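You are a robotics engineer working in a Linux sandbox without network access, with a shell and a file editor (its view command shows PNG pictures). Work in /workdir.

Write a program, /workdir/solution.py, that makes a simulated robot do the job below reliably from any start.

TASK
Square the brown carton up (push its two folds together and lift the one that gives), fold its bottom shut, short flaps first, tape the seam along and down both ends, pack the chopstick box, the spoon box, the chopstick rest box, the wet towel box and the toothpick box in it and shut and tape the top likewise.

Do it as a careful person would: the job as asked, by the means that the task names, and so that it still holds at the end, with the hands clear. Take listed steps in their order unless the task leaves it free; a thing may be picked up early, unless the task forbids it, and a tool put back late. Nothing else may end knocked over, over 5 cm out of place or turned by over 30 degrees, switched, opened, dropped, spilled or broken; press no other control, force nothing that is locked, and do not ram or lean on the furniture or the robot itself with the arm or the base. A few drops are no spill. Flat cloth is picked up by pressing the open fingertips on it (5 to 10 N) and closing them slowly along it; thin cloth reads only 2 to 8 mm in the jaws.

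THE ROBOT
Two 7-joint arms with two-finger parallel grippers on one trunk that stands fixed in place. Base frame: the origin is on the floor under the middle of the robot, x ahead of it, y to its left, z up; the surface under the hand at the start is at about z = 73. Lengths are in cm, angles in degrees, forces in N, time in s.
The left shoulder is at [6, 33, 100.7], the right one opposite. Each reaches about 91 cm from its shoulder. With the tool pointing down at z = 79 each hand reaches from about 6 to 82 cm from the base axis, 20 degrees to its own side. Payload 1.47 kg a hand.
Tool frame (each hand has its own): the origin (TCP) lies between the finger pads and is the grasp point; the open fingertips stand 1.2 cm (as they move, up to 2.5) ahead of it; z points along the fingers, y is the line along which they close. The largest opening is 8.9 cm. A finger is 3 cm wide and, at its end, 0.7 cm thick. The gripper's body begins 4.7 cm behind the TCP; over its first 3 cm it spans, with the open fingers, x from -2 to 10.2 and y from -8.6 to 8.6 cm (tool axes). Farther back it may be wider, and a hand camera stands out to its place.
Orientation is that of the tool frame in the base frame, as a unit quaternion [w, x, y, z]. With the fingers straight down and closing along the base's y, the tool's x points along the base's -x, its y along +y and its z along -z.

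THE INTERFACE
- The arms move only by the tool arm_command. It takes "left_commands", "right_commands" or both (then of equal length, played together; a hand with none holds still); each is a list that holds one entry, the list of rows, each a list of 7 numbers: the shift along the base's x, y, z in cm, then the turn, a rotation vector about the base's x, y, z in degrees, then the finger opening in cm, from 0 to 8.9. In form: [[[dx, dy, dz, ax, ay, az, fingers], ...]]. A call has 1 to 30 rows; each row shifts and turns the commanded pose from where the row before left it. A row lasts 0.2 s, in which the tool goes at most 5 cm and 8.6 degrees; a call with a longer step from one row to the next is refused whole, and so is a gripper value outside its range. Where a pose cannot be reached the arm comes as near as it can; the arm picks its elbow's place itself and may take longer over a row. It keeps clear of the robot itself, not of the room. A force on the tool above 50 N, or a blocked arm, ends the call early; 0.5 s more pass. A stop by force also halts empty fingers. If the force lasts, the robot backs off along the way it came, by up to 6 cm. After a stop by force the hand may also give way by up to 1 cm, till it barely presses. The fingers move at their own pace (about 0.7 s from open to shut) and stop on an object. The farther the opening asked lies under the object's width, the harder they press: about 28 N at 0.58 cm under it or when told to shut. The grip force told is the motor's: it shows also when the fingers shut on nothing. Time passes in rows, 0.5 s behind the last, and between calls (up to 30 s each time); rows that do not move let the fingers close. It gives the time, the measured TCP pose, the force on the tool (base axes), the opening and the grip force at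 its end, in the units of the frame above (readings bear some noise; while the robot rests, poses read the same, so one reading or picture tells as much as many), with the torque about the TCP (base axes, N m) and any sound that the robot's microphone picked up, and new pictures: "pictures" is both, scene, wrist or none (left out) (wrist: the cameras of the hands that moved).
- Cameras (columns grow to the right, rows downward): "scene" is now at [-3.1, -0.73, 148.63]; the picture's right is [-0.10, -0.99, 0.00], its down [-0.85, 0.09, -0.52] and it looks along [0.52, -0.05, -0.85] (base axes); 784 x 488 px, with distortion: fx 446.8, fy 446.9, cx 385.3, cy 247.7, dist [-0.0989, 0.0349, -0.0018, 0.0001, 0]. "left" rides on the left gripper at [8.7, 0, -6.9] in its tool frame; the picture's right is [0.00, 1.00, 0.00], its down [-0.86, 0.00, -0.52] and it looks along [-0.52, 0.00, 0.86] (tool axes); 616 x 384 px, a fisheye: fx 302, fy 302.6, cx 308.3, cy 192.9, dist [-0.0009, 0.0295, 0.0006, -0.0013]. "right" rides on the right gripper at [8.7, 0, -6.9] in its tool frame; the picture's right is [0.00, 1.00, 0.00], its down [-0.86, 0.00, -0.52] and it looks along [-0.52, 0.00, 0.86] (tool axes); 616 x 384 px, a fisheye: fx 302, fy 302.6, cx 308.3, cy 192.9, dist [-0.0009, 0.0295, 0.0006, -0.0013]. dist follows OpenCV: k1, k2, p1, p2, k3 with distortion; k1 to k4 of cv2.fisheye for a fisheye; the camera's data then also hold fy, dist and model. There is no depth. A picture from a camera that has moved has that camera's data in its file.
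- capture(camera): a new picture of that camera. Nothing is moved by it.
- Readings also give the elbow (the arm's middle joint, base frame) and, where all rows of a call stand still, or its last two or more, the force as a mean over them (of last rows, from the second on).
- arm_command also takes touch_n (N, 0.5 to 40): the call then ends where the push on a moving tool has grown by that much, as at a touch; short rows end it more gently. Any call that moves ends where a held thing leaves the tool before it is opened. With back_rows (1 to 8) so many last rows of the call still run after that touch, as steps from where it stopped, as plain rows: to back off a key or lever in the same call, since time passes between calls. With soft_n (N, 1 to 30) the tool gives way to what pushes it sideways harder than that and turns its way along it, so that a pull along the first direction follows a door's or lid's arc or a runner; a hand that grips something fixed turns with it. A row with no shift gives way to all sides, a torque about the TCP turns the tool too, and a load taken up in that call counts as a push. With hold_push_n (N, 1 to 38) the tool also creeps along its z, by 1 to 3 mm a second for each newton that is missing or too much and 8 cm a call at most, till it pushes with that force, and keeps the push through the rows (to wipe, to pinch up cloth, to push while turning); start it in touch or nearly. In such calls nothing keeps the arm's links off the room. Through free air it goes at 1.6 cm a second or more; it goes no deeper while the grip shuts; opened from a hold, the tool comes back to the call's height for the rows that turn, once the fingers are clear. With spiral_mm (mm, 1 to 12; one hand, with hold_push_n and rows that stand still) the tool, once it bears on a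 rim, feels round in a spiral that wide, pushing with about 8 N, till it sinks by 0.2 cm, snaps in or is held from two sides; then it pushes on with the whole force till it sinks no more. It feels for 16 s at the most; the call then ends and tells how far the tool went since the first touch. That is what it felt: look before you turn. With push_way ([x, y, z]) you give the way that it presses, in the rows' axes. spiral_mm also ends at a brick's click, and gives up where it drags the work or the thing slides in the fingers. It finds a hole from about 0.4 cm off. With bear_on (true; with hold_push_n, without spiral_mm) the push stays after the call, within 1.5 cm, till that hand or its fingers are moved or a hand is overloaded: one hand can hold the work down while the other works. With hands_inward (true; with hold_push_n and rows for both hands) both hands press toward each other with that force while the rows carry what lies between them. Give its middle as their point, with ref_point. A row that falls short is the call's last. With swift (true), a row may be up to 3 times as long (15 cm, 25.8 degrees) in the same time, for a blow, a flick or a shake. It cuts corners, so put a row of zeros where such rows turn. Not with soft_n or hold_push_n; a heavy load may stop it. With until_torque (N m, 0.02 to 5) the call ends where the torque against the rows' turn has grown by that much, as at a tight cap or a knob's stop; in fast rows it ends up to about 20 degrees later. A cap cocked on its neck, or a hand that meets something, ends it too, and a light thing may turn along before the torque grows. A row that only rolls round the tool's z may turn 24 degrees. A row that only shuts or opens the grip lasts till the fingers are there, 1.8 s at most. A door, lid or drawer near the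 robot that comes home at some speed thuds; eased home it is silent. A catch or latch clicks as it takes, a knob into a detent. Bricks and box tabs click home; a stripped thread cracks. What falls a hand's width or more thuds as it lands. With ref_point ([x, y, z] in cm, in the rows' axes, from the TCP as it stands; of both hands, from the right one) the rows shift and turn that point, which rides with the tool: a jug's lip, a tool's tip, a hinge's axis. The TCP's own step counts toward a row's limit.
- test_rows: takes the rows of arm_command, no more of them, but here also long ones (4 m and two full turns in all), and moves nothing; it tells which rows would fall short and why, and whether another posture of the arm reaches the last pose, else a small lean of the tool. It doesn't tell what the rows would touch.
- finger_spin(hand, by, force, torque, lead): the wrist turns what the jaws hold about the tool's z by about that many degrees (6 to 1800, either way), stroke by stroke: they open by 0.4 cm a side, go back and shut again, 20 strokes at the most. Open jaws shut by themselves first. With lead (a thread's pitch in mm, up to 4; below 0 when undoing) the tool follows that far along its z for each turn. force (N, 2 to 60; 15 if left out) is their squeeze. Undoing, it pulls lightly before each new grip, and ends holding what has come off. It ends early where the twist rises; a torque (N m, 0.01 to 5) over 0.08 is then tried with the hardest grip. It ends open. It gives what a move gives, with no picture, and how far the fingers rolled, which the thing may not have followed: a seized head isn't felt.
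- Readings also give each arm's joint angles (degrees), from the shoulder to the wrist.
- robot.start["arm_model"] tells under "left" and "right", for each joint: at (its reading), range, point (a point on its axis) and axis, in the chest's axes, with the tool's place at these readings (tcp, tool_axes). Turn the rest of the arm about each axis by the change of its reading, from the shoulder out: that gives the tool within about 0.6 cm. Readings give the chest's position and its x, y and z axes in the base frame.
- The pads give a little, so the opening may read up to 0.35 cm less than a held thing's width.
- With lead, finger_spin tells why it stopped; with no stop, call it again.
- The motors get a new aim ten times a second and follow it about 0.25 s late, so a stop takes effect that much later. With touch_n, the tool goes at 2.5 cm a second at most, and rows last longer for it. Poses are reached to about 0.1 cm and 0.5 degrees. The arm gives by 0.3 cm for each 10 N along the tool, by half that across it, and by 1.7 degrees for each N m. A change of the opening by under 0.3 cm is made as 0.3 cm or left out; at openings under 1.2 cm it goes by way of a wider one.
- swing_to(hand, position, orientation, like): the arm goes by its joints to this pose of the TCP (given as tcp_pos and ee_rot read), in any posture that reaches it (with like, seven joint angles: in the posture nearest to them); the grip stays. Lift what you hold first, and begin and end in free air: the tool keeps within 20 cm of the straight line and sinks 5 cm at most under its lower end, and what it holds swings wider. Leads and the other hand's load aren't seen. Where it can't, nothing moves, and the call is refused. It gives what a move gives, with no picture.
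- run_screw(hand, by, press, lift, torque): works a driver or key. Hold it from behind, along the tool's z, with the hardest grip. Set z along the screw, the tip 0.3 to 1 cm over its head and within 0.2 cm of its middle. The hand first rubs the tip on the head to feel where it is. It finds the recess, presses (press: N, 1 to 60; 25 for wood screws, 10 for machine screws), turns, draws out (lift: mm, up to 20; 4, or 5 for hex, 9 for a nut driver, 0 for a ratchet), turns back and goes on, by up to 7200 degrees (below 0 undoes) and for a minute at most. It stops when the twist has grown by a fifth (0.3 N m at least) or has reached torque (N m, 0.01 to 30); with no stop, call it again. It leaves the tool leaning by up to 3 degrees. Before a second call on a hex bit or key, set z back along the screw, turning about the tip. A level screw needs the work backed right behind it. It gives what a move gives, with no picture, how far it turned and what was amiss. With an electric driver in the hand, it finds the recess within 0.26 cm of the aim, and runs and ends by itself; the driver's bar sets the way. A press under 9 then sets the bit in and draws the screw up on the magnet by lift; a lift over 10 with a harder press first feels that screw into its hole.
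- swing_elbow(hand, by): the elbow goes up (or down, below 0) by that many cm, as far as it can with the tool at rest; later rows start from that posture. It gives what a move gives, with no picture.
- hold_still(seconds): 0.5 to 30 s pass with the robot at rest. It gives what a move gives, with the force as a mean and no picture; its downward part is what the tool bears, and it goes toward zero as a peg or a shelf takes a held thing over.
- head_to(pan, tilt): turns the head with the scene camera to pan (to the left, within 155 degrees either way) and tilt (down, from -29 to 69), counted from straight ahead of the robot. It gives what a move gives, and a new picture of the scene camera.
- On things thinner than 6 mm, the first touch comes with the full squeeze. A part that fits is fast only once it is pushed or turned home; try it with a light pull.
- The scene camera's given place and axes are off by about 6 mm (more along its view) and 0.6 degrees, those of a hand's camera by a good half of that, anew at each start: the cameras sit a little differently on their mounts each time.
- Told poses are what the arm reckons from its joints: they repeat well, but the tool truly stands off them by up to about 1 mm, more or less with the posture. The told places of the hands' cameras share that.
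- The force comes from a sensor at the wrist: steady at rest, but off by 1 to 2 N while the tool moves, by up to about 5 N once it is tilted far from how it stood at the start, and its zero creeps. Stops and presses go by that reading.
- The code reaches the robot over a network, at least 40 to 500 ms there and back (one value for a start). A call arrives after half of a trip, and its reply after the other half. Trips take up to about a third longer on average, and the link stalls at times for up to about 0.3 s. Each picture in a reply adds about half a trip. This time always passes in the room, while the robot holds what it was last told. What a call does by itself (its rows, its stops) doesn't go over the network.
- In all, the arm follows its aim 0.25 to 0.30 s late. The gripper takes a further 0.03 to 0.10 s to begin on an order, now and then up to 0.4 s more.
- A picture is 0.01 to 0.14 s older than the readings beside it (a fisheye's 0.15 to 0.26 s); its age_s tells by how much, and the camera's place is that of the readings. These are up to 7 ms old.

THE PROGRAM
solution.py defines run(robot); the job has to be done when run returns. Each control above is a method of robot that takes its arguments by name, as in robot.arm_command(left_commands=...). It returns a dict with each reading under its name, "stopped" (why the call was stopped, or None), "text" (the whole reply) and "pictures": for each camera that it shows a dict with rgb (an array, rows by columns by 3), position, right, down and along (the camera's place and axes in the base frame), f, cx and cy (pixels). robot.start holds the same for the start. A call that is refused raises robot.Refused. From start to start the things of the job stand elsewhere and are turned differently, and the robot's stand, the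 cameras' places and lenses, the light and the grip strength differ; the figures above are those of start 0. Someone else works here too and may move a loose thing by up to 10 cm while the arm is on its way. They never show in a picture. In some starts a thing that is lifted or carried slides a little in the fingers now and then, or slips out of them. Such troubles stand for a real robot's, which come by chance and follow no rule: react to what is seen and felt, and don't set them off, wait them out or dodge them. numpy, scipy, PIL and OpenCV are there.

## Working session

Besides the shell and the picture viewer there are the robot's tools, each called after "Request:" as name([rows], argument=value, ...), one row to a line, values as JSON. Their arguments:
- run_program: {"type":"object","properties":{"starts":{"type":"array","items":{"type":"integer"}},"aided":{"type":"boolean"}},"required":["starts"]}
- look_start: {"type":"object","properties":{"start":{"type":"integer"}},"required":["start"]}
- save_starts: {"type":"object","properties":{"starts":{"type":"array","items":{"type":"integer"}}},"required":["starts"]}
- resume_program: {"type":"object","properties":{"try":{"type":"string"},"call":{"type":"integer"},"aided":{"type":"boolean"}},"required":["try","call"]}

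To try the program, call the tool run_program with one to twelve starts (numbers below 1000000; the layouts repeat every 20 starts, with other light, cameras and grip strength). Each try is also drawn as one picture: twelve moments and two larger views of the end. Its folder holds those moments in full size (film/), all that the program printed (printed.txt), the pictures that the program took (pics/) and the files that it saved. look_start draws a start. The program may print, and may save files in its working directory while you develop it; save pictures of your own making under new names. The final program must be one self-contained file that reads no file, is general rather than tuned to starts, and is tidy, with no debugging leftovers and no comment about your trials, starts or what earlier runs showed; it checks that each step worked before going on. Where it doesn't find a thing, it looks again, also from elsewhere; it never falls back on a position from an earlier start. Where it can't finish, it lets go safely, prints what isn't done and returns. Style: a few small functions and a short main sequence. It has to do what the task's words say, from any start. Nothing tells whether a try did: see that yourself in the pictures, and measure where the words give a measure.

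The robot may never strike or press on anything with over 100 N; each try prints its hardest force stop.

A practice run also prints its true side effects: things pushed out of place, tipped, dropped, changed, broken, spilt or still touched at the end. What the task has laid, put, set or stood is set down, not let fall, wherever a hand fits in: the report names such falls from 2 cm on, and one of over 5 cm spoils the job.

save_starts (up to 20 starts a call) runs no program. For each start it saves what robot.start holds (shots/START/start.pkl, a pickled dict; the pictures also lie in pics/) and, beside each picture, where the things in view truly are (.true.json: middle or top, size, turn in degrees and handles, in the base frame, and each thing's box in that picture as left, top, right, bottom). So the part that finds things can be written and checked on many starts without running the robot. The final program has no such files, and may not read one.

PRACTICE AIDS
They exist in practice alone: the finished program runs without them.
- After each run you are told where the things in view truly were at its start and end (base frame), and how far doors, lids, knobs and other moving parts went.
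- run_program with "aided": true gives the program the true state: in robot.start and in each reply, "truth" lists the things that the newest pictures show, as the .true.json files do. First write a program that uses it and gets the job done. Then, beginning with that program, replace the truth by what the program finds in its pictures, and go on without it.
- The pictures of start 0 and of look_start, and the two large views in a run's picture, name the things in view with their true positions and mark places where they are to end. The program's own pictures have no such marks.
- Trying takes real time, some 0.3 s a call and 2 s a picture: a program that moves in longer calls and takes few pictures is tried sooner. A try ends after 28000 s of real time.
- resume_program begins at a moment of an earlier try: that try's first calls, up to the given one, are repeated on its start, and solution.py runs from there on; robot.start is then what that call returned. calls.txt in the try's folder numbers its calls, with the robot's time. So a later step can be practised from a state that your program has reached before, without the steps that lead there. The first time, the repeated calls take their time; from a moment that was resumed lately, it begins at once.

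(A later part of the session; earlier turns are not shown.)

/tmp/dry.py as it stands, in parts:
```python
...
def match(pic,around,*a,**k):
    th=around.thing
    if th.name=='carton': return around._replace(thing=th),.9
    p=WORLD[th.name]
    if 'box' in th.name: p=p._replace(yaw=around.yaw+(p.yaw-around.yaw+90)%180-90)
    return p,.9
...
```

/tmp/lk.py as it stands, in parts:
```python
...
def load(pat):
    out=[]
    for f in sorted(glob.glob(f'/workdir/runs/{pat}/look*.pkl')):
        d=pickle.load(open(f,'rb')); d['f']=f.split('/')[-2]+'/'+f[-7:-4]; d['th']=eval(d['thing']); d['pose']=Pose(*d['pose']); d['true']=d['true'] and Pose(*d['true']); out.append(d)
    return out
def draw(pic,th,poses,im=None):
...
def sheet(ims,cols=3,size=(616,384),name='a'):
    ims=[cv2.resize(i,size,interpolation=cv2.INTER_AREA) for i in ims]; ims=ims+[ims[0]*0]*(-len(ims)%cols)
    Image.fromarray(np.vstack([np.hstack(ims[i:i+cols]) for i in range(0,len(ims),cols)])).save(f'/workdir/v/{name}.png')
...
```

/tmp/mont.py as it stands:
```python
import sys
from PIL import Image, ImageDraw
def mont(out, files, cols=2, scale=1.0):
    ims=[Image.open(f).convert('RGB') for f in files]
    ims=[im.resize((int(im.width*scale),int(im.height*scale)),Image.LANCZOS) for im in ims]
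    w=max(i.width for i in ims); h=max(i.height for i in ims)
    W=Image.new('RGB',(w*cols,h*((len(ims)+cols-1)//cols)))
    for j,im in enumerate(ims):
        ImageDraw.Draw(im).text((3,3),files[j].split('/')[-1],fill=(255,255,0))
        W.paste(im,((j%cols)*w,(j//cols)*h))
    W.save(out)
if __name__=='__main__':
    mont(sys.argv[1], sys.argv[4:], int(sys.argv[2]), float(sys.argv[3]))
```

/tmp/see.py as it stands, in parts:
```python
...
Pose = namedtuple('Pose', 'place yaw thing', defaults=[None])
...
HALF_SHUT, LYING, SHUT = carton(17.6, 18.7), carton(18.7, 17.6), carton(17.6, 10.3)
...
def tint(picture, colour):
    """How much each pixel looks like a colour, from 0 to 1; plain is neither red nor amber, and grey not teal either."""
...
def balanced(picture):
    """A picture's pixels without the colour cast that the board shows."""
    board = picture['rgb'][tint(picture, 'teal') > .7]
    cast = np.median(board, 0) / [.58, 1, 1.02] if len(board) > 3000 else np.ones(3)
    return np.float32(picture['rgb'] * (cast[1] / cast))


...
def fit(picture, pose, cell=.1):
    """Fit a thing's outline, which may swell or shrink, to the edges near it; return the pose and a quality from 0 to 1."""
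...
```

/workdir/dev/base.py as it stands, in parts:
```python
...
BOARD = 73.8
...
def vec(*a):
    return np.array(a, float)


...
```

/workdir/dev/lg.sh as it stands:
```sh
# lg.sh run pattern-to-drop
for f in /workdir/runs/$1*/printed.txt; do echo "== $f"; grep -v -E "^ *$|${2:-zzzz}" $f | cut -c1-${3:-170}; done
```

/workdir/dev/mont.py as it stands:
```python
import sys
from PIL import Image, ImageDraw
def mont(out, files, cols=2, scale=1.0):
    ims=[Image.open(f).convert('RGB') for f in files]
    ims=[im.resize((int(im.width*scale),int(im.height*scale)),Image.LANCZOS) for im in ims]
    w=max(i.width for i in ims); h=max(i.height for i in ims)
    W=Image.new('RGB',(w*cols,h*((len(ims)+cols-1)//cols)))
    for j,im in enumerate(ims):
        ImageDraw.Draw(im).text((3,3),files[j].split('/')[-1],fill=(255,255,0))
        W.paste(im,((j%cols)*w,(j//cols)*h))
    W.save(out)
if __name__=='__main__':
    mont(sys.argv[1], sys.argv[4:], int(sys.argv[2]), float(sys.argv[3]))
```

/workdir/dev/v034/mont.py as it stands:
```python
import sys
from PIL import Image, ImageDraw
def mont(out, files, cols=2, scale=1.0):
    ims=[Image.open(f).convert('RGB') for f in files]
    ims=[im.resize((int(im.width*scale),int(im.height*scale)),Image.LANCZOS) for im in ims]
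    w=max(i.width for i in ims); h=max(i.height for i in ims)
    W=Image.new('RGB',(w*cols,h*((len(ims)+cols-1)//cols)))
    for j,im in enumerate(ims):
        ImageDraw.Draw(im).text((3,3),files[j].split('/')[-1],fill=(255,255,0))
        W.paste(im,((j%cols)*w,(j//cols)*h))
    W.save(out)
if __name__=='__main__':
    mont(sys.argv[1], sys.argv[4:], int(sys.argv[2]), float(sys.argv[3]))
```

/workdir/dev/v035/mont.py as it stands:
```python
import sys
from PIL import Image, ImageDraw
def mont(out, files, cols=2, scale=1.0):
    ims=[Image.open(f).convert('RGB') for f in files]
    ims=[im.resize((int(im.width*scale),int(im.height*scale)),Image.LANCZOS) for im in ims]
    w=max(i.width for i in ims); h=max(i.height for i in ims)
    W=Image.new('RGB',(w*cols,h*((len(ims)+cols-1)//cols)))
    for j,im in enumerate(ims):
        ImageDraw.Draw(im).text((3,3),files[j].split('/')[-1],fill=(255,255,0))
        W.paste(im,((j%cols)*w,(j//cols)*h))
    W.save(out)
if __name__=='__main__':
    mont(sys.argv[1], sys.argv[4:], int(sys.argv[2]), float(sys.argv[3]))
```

```bash
cd /workdir; sh dev/lg.sh 040_start45 'both|squeeze|board |press' 170 | awk '$1+0>=500 {f=1} f' | head -40; grep 'set down' runs/040_start*/printed.txt | grep -v start45 | awk '{print $1, $5}' | tr '\n' ' ' | sed 's/runs\/040_start//g; s/\/printed.txt//g'
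```

```text
  501 survey LYING [53.2  0. ] -0.0 q 0.83 err None
  505 swing left 17.6 [ 58. -77. -34. 150.   5.  41. -90.]
  508 swing right 18.0 [ 58. -77. -34. 150.   5.  41. -90.]
  516 bare carton 0.0
  533 down 0.08 l[53.4 15.2 84.4]F[1 2 0]w3.0 r[ 53.  -15.3  84.4]F[ 0 -3  0]w3.0
  540 find HALF_SHUT [55.  -0.5] 0.0 q 0.51 err None
  540 swing right 7.6 [ 20. -48.  -2. 125.  -9.  81.  18.]
  546 survey HALF_SHUT [58.   0.2] 1.9 q 0.27 err None
  550 survey HALF_SHUT [54.3  0.1] -0.4 q 0.56 err None
  553 area chopstick box [np.float32(0.0)]
  553 find BOXES[0] [ 51.  -40.5] -12 q 0.57 err None
  553 swing right 7.5 [ -7. -49.  11. 125.   8.  80.   2.]
  559 survey BOXES[0] [ 49.7 -40. ] -8.3 q 0.70 err None
  561 bare chopstick box 0.0
  566 grip r[ 49.6 -40.   77. ]F[0 0 1]w4.2
  580 set down 11.12 r[55.2 -1.5 88.8]F[-1  1 -2]w4.2
pack: the chopstick box does not go in
  595 find HALF_SHUT [55.  -0.5] 0.0 q 0.51 err None
  595 swing right 7.1 [ 14. -48.   1. 125.  -5.  80.  15.]
  602 survey HALF_SHUT [58.   0.2] 2.0 q 0.28 err None
  605 survey HALF_SHUT [54.4  0. ] -0.5 q 0.55 err None
  609 area chopstick box [np.float32(0.0), np.float32(0.0)]
  609 find BOXES[0] [ 51.  -40.5] -12 q 0.56 err None
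  609 swing left 13.5 [  51.  -29.  -13.  108.  147.  -67. -139.]
  618 find BOXES[0] [ 31.5 -29. ] 0 q 0.58 0.39 err None
  618 swing right 14.1 [  51.  -29.  -13.  108.  147.  -67. -139.]
  629 find BOXES[0] [ 50.  -39.5] -6 q 1.07 0.54 1.08 err None
  629 swing right 9.7 [ -7. -49.  11. 125.   8.  80.   2.]
  638 survey BOXES[0] [ 49.8 -40. ] -8.1 q 0.72 err None
  640 bare chopstick box 0.0
  646 grip r[ 49.8 -40.   77. ]F[2 0 0]w4.2
  660 set down 10.89 r[55.4 -1.6 88.6]F[-1  0 -2]w4.2
pack: the chopstick box does not go in
  675 find HALF_SHUT [55.5 -1. ] 0.0 q 0.52 err None
  675 swing right 7.1 [ 14. -48.   1. 125.  -5.  80.  15.]
  681 survey HALF_SHUT [58.2 -0.1] 1.8 q 0.36 err None
  685 survey HALF_SHUT [54.8 -0.1] 1.0 q 0.53 err None
  688 area chopstick box [np.float32(0.0), np.float32(0.0), np.float32(0.0)]
  688 find BOXES[0] [ 51.5 -40.5] -12 q 0.56 err None
  688 swing left 5.8 [  9. -40.   3. 114.   1. 101.  11.]
44: -0.05 44: -0.04 44: -0.11 44: -0.16 44: 0.64 46: 0.41 46: 0.01 46: 0.05 46: -0.08 46: 1.43 50: 0.39 50: -0.12 50: -0.04 50: -0.0 50: -0.08 52: -0.06 52: 0.06 52: 0.58 52: 0.02 52: -0.11 53: -0.13 53: -0.11 53: -0.03 53: -0.1 53: 0.08 54: 0.46 54: -0.0 54: 0.02 54: 0.07 54: -0.09 55: 0.19 55: -0.22 55: -0.03 55: -0.1 55: 0.01 57: 0.91 57: 0.14 57: -0.04 57: 0.08 57: -0.08 59: -0.06 59: -0.04 59: -0.09 59: -0.03 59: -0.03 
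```

```bash
cd /workdir; cat dev/lk.py; grep -E 'survey HALF_SHUT' runs/040_start45/printed.txt | cut -c1-70 | head -30; ls runs/040_start45/*.pkl | wc -l; grep -h -E 'swing' runs/040_start41/printed.txt | sed -n 3,6p;  grep -h -E 'swing' runs/036_start21/printed.txt | sed -n 3,6p; grep -E 'survey' runs/040_start*/printed.txt | awk '{print $4, $(NF-2)}' | python3 -c "
import sys,collections,numpy as np
d=collections.defaultdict(list)
for l in sys.stdin:
    a,b=l.split(); d[a].append(float(b))
for k,v in d.items(): print(k,len(v),np.percentile(v,[0,5,25,50,100]).round(2))"
```

```text
import sys,pickle,glob,time
exec(open('/workdir/dev/base.py').read()+open('/workdir/dev/see.py').read())
GUNS=[GUN]*4
np.set_printoptions(precision=1,suppress=True,linewidth=200)
from PIL import Image
def load(pat):
    out=[]
    for f in sorted(glob.glob(f'/workdir/runs/{pat}/look*.pkl')):
        d=pickle.load(open(f,'rb')); d['f']=f.split('/')[-2]+'/'+f[-7:-4]; d['th']=eval(d['thing']); d['pose']=Pose(*d['pose']); d['true']=d['true'] and Pose(*d['true']); out.append(d)
    return out
def draw(pic,th,poses,im=None):
    im=np.uint8(np.clip(pic['rgb'],0,255)) if im is None else im
    for p,col in zip(poses,((0,255,0),(255,0,255),(0,255,255))):
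        if p is None: continue
        for part in th.parts:
            P=p.place+part@rot(Z,p.yaw).T; P=np.concatenate([P[:,None]*t+P[None]*(1-t) for t in np.linspace(0,1,9)]).reshape(-1,3)
            u=pixels(pic,P); u=u[(u!=-1).all(1)]
            if len(u): cv2.polylines(im,[np.int32(cv2.convexHull(u)*16)],True,col,1,cv2.LINE_AA,4)
    return im
def sheet(ims,cols=3,size=(616,384),name='a'):
    ims=[cv2.resize(i,size,interpolation=cv2.INTER_AREA) for i in ims]; ims=ims+[ims[0]*0]*(-len(ims)%cols)
    Image.fromarray(np.vstack([np.hstack(ims[i:i+cols]) for i in range(0,len(ims),cols)])).save(f'/workdir/v/{name}.png')
def err(p,t): return np.r_[(p.place-t.place)[:2],(p.yaw-t.yaw+90)%180-90]
  258 survey HALF_SHUT [53.1 -0.4] 0.3 q 0.75 err None
  281 survey HALF_SHUT [53.4  0.2] 0.4 q 0.68 err None
  434 survey HALF_SHUT [53.3 -0.3] 0.4 q 0.81 err None
  453 survey HALF_SHUT [53.3 -0.3] 0.4 q 0.81 err None
  546 survey HALF_SHUT [58.   0.2] 1.9 q 0.27 err None
  550 survey HALF_SHUT [54.3  0.1] -0.4 q 0.56 err None
  602 survey HALF_SHUT [58.   0.2] 2.0 q 0.28 err None
  605 survey HALF_SHUT [54.4  0. ] -0.5 q 0.55 err None
  681 survey HALF_SHUT [58.2 -0.1] 1.8 q 0.36 err None
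  685 survey HALF_SHUT [54.8 -0.1] 1.0 q 0.53 err None
  760 survey HALF_SHUT [58.2 -0. ] 1.8 q 0.31 err None
  764 survey HALF_SHUT [54.9 -0.1] 1.1 q 0.53 err None
  843 survey HALF_SHUT [58.2 -0.2] 1.8 q 0.34 err None
  846 survey HALF_SHUT [55.  -0.3] 1.4 q 0.56 err None
  915 survey HALF_SHUT [58.3 -0.2] 2.1 q 0.33 err None
  918 survey HALF_SHUT [55.  -0.3] 1.6 q 0.52 err None
  999 survey HALF_SHUT [57.6 -0.3] 1.8 q 0.39 err None
 1002 survey HALF_SHUT [54.9 -0.4] 1.4 q 0.60 err None
 1076 survey HALF_SHUT [58.2 -0.3] 1.6 q 0.39 err None
 1080 survey HALF_SHUT [55.  -0.4] 1.6 q 0.52 err None
89
   43 swing left 9.2 [  6. -38.   4. 112.   3. 106.  10.]
   47 swing right 8.4 [  6. -38.   4. 112.   3. 106.  10.]
  116 swing right 5.2 [  5. -56.   6. 138.  -2.  56.  11.]
  126 swing right 10.4 [ 24. -48.  -4. 125. -11.  81.  21.]
   39 swing left 9.3 [  6. -38.   4. 112.   3. 106.  10.]
   43 swing right 8.5 [  6. -38.   4. 112.   3. 106.  10.]
  117 swing right 10.8 [ 37. -56. -10. 137. -31.  63.  34.]
  128 swing left 19.7 [ 52. -73. -31. 150.  16.  44. -99.]
GUN 61 [0.44 0.46 0.51 0.56 0.82]
FLAT 49 [0.16 0.16 0.17 0.3  0.62]
TUBE 11 [0.59 0.6  0.84 0.91 0.95]
STANDING 12 [0.23 0.42 0.62 0.66 0.77]
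HALF_SHUT 129 [0.27 0.39 0.7  0.76 0.96]
LYING 10 [0.83 0.83 0.85 0.87 0.91]
BOXES[0] 18 [0.7  0.7  0.73 0.82 0.95]
BOXES[1] 13 [0.15 0.19 0.36 0.95 0.99]
BOXES[2] 29 [0.36 0.39 0.43 0.61 0.95]
BOXES[3] 9 [0.53 0.67 0.89 0.97 1.  ]
BOXES[4] 10 [0.23 0.37 0.57 0.62 0.96]
SHUT 27 [0.72 0.76 0.76 0.8  0.88]
```

```bash
cd /workdir; python3 - <<'E'
exec(open('dev/lk.py').read())
L=[d for d in load('040_start45') if d['tag']=='survey' and d['t']>540 and d['thing']=='HALF_SHUT']
ims=[draw(d['picture'],d['th'],[d['pose'],Pose(vec(53.9,-.6,BOARD),1)]) for d in L[:2]]
sheet(ims,2,(770,480))
E
```

```text
(no output)
```

View /workdir/v/a.png

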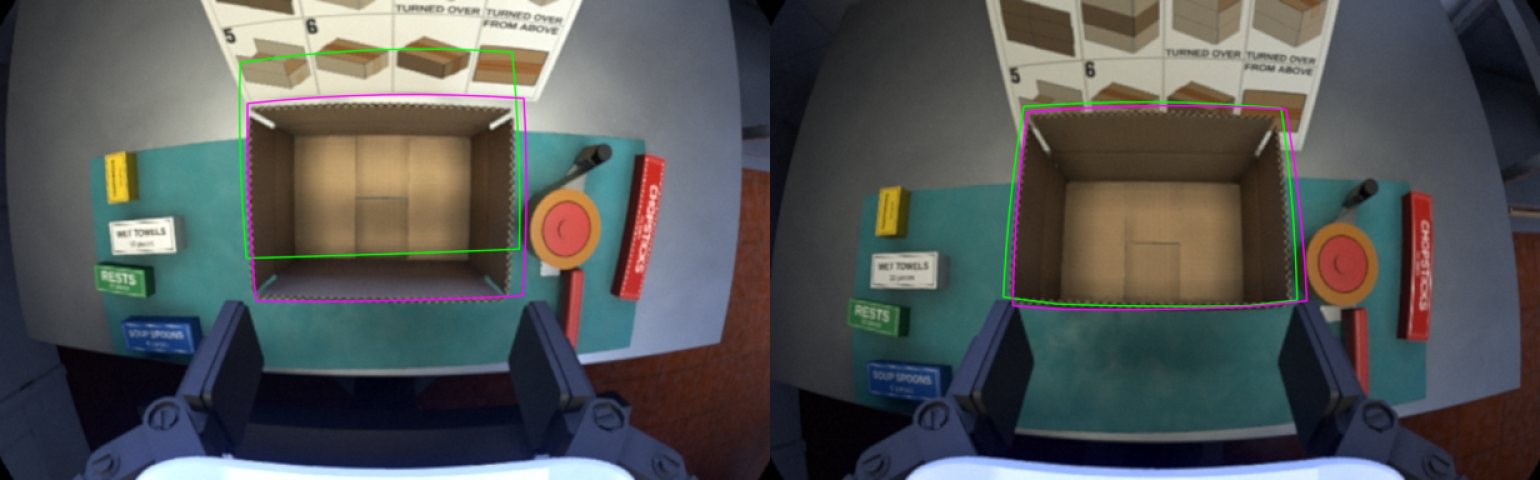

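```bash
cd /workdir; ls runs/040_start45/film; grep -E 'set down|survey BOXES| grip r' runs/040_start45/printed.txt | cut -c1-90 | tail -24; grep -E 'set down' runs/040_start{44,46,50,52,54,55,57}/printed.txt | awk '!s[$1]++' | cut -c6-100;  grep -B2 -E 'area chopstick box' runs/040_start{44,46,50,52,54,55,57}/printed.txt | grep survey | cut -c6-100
```

```text
00_0s.png
01_56s.png
02_149s.png
03_250s.png
04_427s.png
05_540s.png
06_595s.png
07_716s.png
08_871s.png
09_987s.png
10_1065s.png
11_1144s.png
  559 survey BOXES[0] [ 49.7 -40. ] -8.3 q 0.70 err None
  566 grip r[ 49.6 -40.   77. ]F[0 0 1]w4.2
  580 set down 11.12 r[55.2 -1.5 88.8]F[-1  1 -2]w4.2
  638 survey BOXES[0] [ 49.8 -40. ] -8.1 q 0.72 err None
  646 grip r[ 49.8 -40.   77. ]F[2 0 0]w4.2
  660 set down 10.89 r[55.4 -1.6 88.6]F[-1  0 -2]w4.2
  713 survey BOXES[0] [ 49.9 -39.8] -8.1 q 0.75 err None
  721 grip r[ 49.8 -39.8  77. ]F[-1  0  0]w4.2
  734 set down 11.38 r[55.9 -1.8 89.1]F[-1  0 -2]w4.2
  794 survey BOXES[0] [ 49.9 -39.7] -7.3 q 0.70 err None
  801 grip r[ 49.9 -39.8  76.9]F[0 1 0]w4.2
  815 set down 11.34 r[56. -2. 89.]F[-1  0 -1]w4.2
  868 survey BOXES[0] [ 49.7 -39.5] -7.0 q 0.74 err None
  876 grip r[ 49.8 -39.6  76.9]F[-2  0  0]w4.2
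  889 set down 11.38 r[56.  -2.  89.1]F[-1  0 -2]w4.2
  950 survey BOXES[0] [ 49.7 -39.5] -6.6 q 0.76 err None
  958 grip r[ 49.7 -39.4  76.8]F[-1  0  0]w4.2
  972 set down 11.4 r[56.2 -2.  89.1]F[ 0  0 -3]w4.2
 1029 survey BOXES[0] [ 49.6 -39.4] -5.9 q 0.72 err None
 1037 grip r[ 49.6 -39.4  76.9]F[ 0  0 -1]w4.2
 1050 set down 11.27 r[55.9 -2.1 89. ]F[-1  0 -2]w4.2
 1108 survey BOXES[0] [ 49.7 -39.4] -5.4 q 0.73 err None
 1116 grip r[ 49.7 -39.4  76.9]F[ 1  0 -1]w4.2
 1129 set down 11.13 r[56.  -2.1 88.8]F[-1  0 -2]w4.2
040_start44/printed.txt:  591 set down -0.05 r[51.9 -0.2 77.6]F[ 0  0 -2]w4.2
040_start46/printed.txt:  547 set down 0.41 r[54.6  5.7 78.1]F[ 0  0 -2]w4.2
040_start50/printed.txt:  634 set down 0.39 r[53.   0.1 78.1]F[ 0  0 -2]w4.5
040_start52/printed.txt:  621 set down -0.06 r[54.3 -0.1 77.6]F[ 0  0 -2]w4.2
040_start54/printed.txt:  545 set down 0.46 r[54.4  5.5 78.1]F[ 1  0 -2]w4.6
040_start55/printed.txt:  552 set down 0.19 r[54.8  0.  77.9]F[ 0  0 -2]w4.2
040_start57/printed.txt:  534 set down 0.91 r[48.9 -0.1 78.6]F[ 0  0 -2]w4.2
040_start44/printed.txt-  553 survey HALF_SHUT [50.9 -0.2] 0.1 q 0.95 err None
040_start46/printed.txt-  512 survey HALF_SHUT [53.5  5.7] 5.9 q 0.89 err None
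040_start50/printed.txt-  593 survey HALF_SHUT [51.8  0.1] -0.5 q 0.94 err None
040_start52/printed.txt-  542 survey HALF_SHUT [53.4 -0.1] 0.4 q 0.94 err None
040_start52/printed.txt-  574 survey HALF_SHUT [53.4 -0.1] 0.4 q 0.94 err None
040_start54/printed.txt-  510 survey HALF_SHUT [53.5  5.5] 6.8 q 0.88 err None
040_start55/printed.txt-  518 survey HALF_SHUT [53.6  0.1] -0.1 q 0.89 err None
040_start57/printed.txt-  501 survey HALF_SHUT [47.9 -0.1] -0.4 q 0.90 err None
```

```bash
cd /workdir; python3 - <<'E'
exec(open('dev/lk.py').read())
L=[d for d in load('040_start45') if d['tag']=='survey' and d['t']>540 and d['thing']=='HALF_SHUT']
ims=[]
for d in (L[0],L[-1]):
    pic=dict(d['picture']); pic['rgb']=balanced(pic)
    own=tint(pic,'brown'); sh=(own+1-tint(pic,'teal'))/2
    ims.append(draw(pic,d['th'],[d['pose'],Pose(vec(53.9,-.6,BOARD),1)],np.uint8(np.dstack([sh]*3)*255).copy()))
    g=Pose(vec(54,0,BOARD),0,HALF_SHUT)
    for span in (2,14):
        m=match(pic,g,(span,span)); f=fit(pic,m[0]); print(span,m[0][:2],round(m[1],2),f[0][:2],round(f[1],2))
    hsv=cv2.cvtColor(np.float32(pic['rgb']),cv2.COLOR_RGB2HSV)
    for n,(u,v) in dict(nearwall=(310,222),leaf=(310,68),leaf2=(240,72),table=(175,85),farwall=(310,95),floor=(260,150),side=(215,160)).items(): print('  ',n,hsv[v-2:v+3,u-2:u+3].mean((0,1)).round(2).tolist(),end='')
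    print()
sheet(ims,2,(770,480))
E
```

```text
2 (array([52.5,  1. , 73.8]), 0) 0.27 (array([53.4,  0.1, 73.8]), np.float64(-0.5487480773619287)) 0.83
14 (array([58. ,  0.5, 73.8]), 0) 0.3 (array([58. ,  0.2, 73.8]), np.float64(1.8527635929258777)) 0.27
   nearwall [238.44000244140625, 0.1899999976158142, 67.4000015258789]   leaf [35.31999969482422, 0.15000000596046448, 238.19000244140625]   leaf2 [38.130001068115234, 0.14000000059604645, 236.9499969482422]   table [38.02000045776367, 0.07000000029802322, 190.0]   farwall [28.75, 0.4000000059604645, 99.81999969482422]   floor [31.75, 0.4399999976158142, 178.61000061035156]   side [24.100000381469727, 0.4399999976158142, 75.3499984741211]
2 (array([54.5, -1. , 73.8]), 0) 0.44 (array([54.5, -0.4, 73.8]), np.float64(1.406008158877336)) 0.53
14 (array([54.5, -1. , 73.8]), 0) 0.44 (array([54.5, -0.4, 73.8]), np.float64(1.406008158877336)) 0.53
   nearwall [31.15999984741211, 0.4300000071525574, 144.9499969482422]   leaf [39.290000915527344, 0.12999999523162842, 177.32000732421875]   leaf2 [40.650001525878906, 0.12999999523162842, 181.8300018310547]   table [39.58000183105469, 0.05000000074505806, 94.55999755859375]   farwall [31.450000762939453, 0.4099999964237213, 83.45999908447266]   floor [31.110000610351562, 0.41999998688697815, 113.44999694824219]   side [26.219999313354492, 0.4699999988079071, 58.630001068115234]
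```

View /workdir/v/a.png

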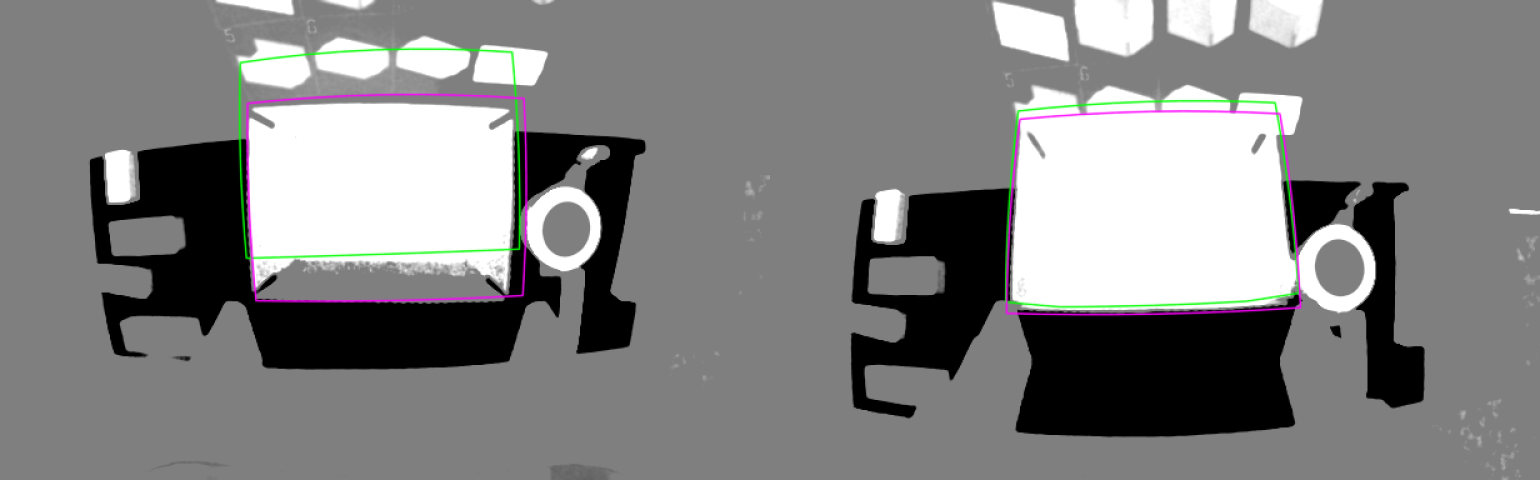

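```bash
cd /workdir; ls runs/040_start41/film; sed -n '36,52p' runs/040_start41/calls.txt | tr '\n' ';'; python3 dev/mont.py v/a.png 3 .8 $(ls runs/040_start41/film/* | sed -n 3,5p); grep -E ' held |STOP' runs/0{36,39,40}_start*/printed.txt | grep ' held l' | cut -c6-110 | head -40
```

```text
00_0s.png
01_19s.png
02_43s.png
03_67s.png
04_98s.png
05_117s.png
06_159s.png
07_200s.png
08_243s.png
09_285s.png
10_343s.png
11_408s.png
36 84.5 s arm_command;37 88.1 s arm_command;38 90.9 s arm_command;39 97.8 s arm_command;40 100.0 s arm_command;41 101.8 s arm_command;42 104.4 s arm_command;43 110.5 s arm_command;44 112.0 s arm_command;45 116.4 s arm_command;46 116.8 s capture;47 120.1 s swing_to;48 122.1 s arm_command;49 123.5 s hold_still;50 124.0 s capture;51 126.5 s arm_command;52 128.4 s swing_to;036_start0/printed.txt:   95 held l[40.6 37.5 98.5]F[0 0 0]w0.0 r[41.   5.8 87.7]F[-4 -7 14]w5.1
036_start19/printed.txt:   89 held l[37.  23.3 98.4]F[0 0 0]w0.0 r[37.1 -8.7 87.7]F[ -6 -11  17]w5.2
036_start2/printed.txt:   98 held l[40.2 31.3 98.5]F[0 0 0]w0.0 r[41.2 -0.6 87.7]F[ -6 -10  15]w5.2
036_start21/printed.txt:   99 held l[62.6 37.8 98.5]F[0 0 0]w0.0 r[62.6  5.9 87.7]F[-5 -6 12]w5.1
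036_start28/printed.txt:   89 held l[34.6 39.3 98.6]F[0 0 0]w0.0 r[35.1  7.5 87.7]F[-3 -8 15]w5.1
036_start29/printed.txt:   84 held l[37.2 36.2 98.5]F[0 0 0]w0.0 r[37.1  4.5 87.7]F[-2 -9 15]w5.2
036_start31/printed.txt:   99 held l[36.4 44.  98.4]F[0 0 0]w0.0 r[37.1 12.3 87.7]F[-3 -8 13]w5.1
036_start33/printed.txt:   92 held l[42.  24.9 98.5]F[0 0 0]w0.0 r[41.8 -7.1 87.7]F[-5 -8 14]w5.2
036_start36/printed.txt:   85 held l[36.4 36.1 98.4]F[0 0 0]w0.0 r[36.4  4.2 87.7]F[ -4 -10  16]w5.2
036_start38/printed.txt:   98 held l[61.2 40.7 98.3]F[0 0 0]w0.0 r[61.5  8.8 87.7]F[-5 -6 13]w5.1
036_start39/printed.txt:   91 held l[36.9 23.1 98.5]F[ 0 -1  0]w0.0 r[37.2 -8.7 87.6]F[-3 -8 14]w5.1
036_start7/printed.txt:   88 held l[41.5 30.9 98.6]F[0 0 1]w0.0 r[42.  -1.1 87.8]F[-5 -9 14]w5.2
039_start0/printed.txt:   97 held l[40.5 37.7 98.6]F[0 0 0]w0.0 r[40.8  5.8 87.7]F[-4 -9 15]w5.2
039_start1/printed.txt:  110 held l[62.6 37.5 98.5]F[0 1 0]w0.0 r[62.2  5.6 87.7]F[-5 -6 10]w5.1
039_start13/printed.txt:   84 held l[41.7 24.6 98.5]F[0 0 0]w0.0 r[41.8 -7.5 87.7]F[-7 -9 16]w5.2
039_start19/printed.txt:   91 held l[36.9 23.3 98.4]F[0 0 0]w0.0 r[37.1 -8.7 87.7]F[ -6 -11  17]w5.2
039_start4/printed.txt:   84 held l[40.1 32.4 98.5]F[0 0 0]w0.0 r[40.6  0.6 87.7]F[-3 -9 14]w5.2
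039_start8/printed.txt:   93 held l[34.6 39.4 98.5]F[0 0 0]w0.0 r[35.1  7.6 87.7]F[-3 -8 14]w5.2
040_start43/printed.txt:   92 held l[45.2 32.4 98.6]F[0 0 0]w0.0 r[46.2  0.7 87.6]F[-3 -6 12]w5.1
040_start44/printed.txt:  101 held l[40.1 32.6 98.5]F[0 0 0]w0.0 r[40.5  0.7 87.7]F[-4 -8 16]w5.1
040_start45/printed.txt:  104 held l[40.8 40.8 98.6]F[1 0 0]w0.0 r[41.7  9.  87.7]F[ -4 -10  15]w5.2
040_start46/printed.txt:   92 held l[46.4 48.1 98.5]F[1 0 0]w0.0 r[46.6 16.2 87.7]F[-2 -6 10]w5.1
040_start50/printed.txt:  104 held l[41.6 32.6 98.5]F[ 0 -1  0]w0.0 r[41.4  0.6 87.7]F[-5 -9 15]w5.2
040_start52/printed.txt:   96 held l[41.3 35.9 98.5]F[0 0 0]w0.0 r[42.1  4.  87.7]F[-5 -9 16]w5.2
040_start53/printed.txt:   86 held l[41.6 24.7 98.4]F[0 0 0]w0.0 r[41.6 -7.3 87.7]F[ -7 -10  18]w5.2
040_start54/printed.txt:   90 held l[45.1 48.2 98.6]F[ 0 -1  0]w0.0 r[46.1 16.4 87.7]F[-4 -7 12]w5.1
040_start55/printed.txt:   94 held l[45.9 40.9 98.6]F[0 0 0]w0.0 r[46.4  9.1 87.7]F[-3 -6 11]w5.1
040_start57/printed.txt:   93 held l[36.4 40.5 98.5]F[1 1 0]w0.0 r[36.7  8.7 87.7]F[-3 -7 12]w5.1
040_start59/printed.txt:   92 held l[37.3 23.4 98.5]F[0 0 0]w0.0 r[37.  -8.6 87.6]F[ -6 -10  16]w5.2
```

View /workdir/v/a.png

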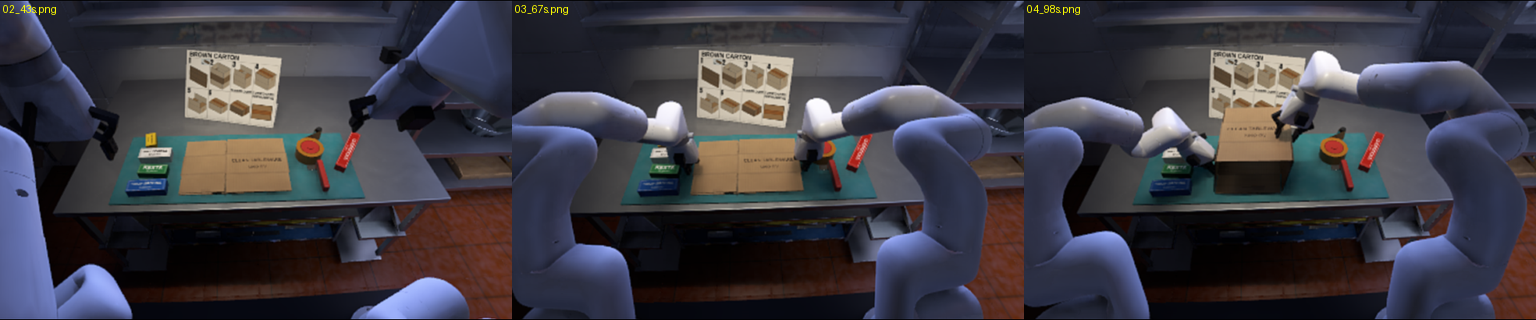

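```bash
cd /workdir; grep -E 'survey (BOXES|STANDING|TUBE)' runs/040_start*/printed.txt | awk '$(NF-2)<0.5' | cut -c10-90; sh dev/lg.sh 040_start54 'both|squeeze|swing|board |press|bare' 130 | grep -B7 -A12 'not in the jaws'
```

```text
start44/printed.txt:  687 survey BOXES[2] [45.3 27.3] 90.0 q 0.48 err None
start45/printed.txt:  178 survey STANDING [56.7 -0.2] 0.1 q 0.23 err None
start46/printed.txt:  579 survey BOXES[1] [20.8 32.3] 62.6 q 0.15 err None
start52/printed.txt:  716 survey BOXES[2] [41.4 34.6] 97.0 q 0.42 err None
start52/printed.txt:  729 survey BOXES[2] [41.4 34.6] 96.9 q 0.39 err None
start53/printed.txt:  556 survey BOXES[1] [33.6 21.1] -89.0 q 0.36 err None
start53/printed.txt:  614 survey BOXES[2] [42.7 19.7] 92.8 q 0.42 err None
start54/printed.txt:  576 survey BOXES[1] [37.2 43.9] -86.4 q 0.36 err None
start54/printed.txt:  632 survey BOXES[2] [45.3 43.5] 89.1 q 0.45 err None
start54/printed.txt:  734 survey BOXES[2] [42.5 35.6] 91.5 q 0.43 err None
start55/printed.txt:  590 survey BOXES[1] [35.3 39.5] -88.5 q 0.21 err None
start55/printed.txt:  649 survey BOXES[2] [46.  36.8] 86.6 q 0.40 err None
start57/printed.txt:  619 survey BOXES[2] [36.  36.6] 87.0 q 0.41 err None
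start59/printed.txt:  644 survey BOXES[2] [36.6 21.6] 87.0 q 0.40 err None
start59/printed.txt:  656 survey BOXES[2] [36.5 21.7] 87.5 q 0.36 err None
start59/printed.txt:  771 survey BOXES[4] [56.9 16.3] 100.9 q 0.23 err None
  613 pushed l[53.1  9.6 81. ]F[0 1 0]w0.0
  617 find HALF_SHUT [54.   5.5] 6.1 q 0.31 err None
  622 survey HALF_SHUT [53.3  5.4] 7.1 q 0.74 err None
  626 area chopstick rest box [np.float32(0.0)]
  626 find BOXES[2] [45.5 43. ] -90 q 0.65 err None
  632 survey BOXES[2] [45.3 43.5] 89.1 q 0.45 err None
  636 survey BOXES[2] [45.  43.5] 88.6 q 0.88 err None
pack: the chopstick rest box is not in the jaws
  651 find HALF_SHUT [54.   5.5] 6.1 q 0.28 err None
  656 find HALF_SHUT [53.  6.] 6.1 q 0.72 0.71 err None
  661 survey HALF_SHUT [53.3  5.4] 7.1 q 0.74 err None
  664 area chopstick rest box [np.float32(0.0), np.float32(0.0)]
  664 find BOXES[2] [37.5 48.5] 84 q 0.58 err None
  672 find BOXES[2] [37.5 48.5] 84 q 0.88 0.88 err None
  677 survey BOXES[2] [37.3 49.2] 89.0 q 0.51 err None
  686 survey BOXES[2] [37.4 49.3] 88.7 q 0.52 err None
  694 grip l[37.4 49.5 77.2]F[0 0 0]w4.5
  700 STOP stopped in row 14 (left hand): the held thing left the tool; the commanded pose is now the
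pack: stopped in row 14 (left hand): the held thing left the tool; the commanded pose is now the measured one
  704 find HALF_SHUT [54.   5.5] 6.1 q 0.32 err None
```

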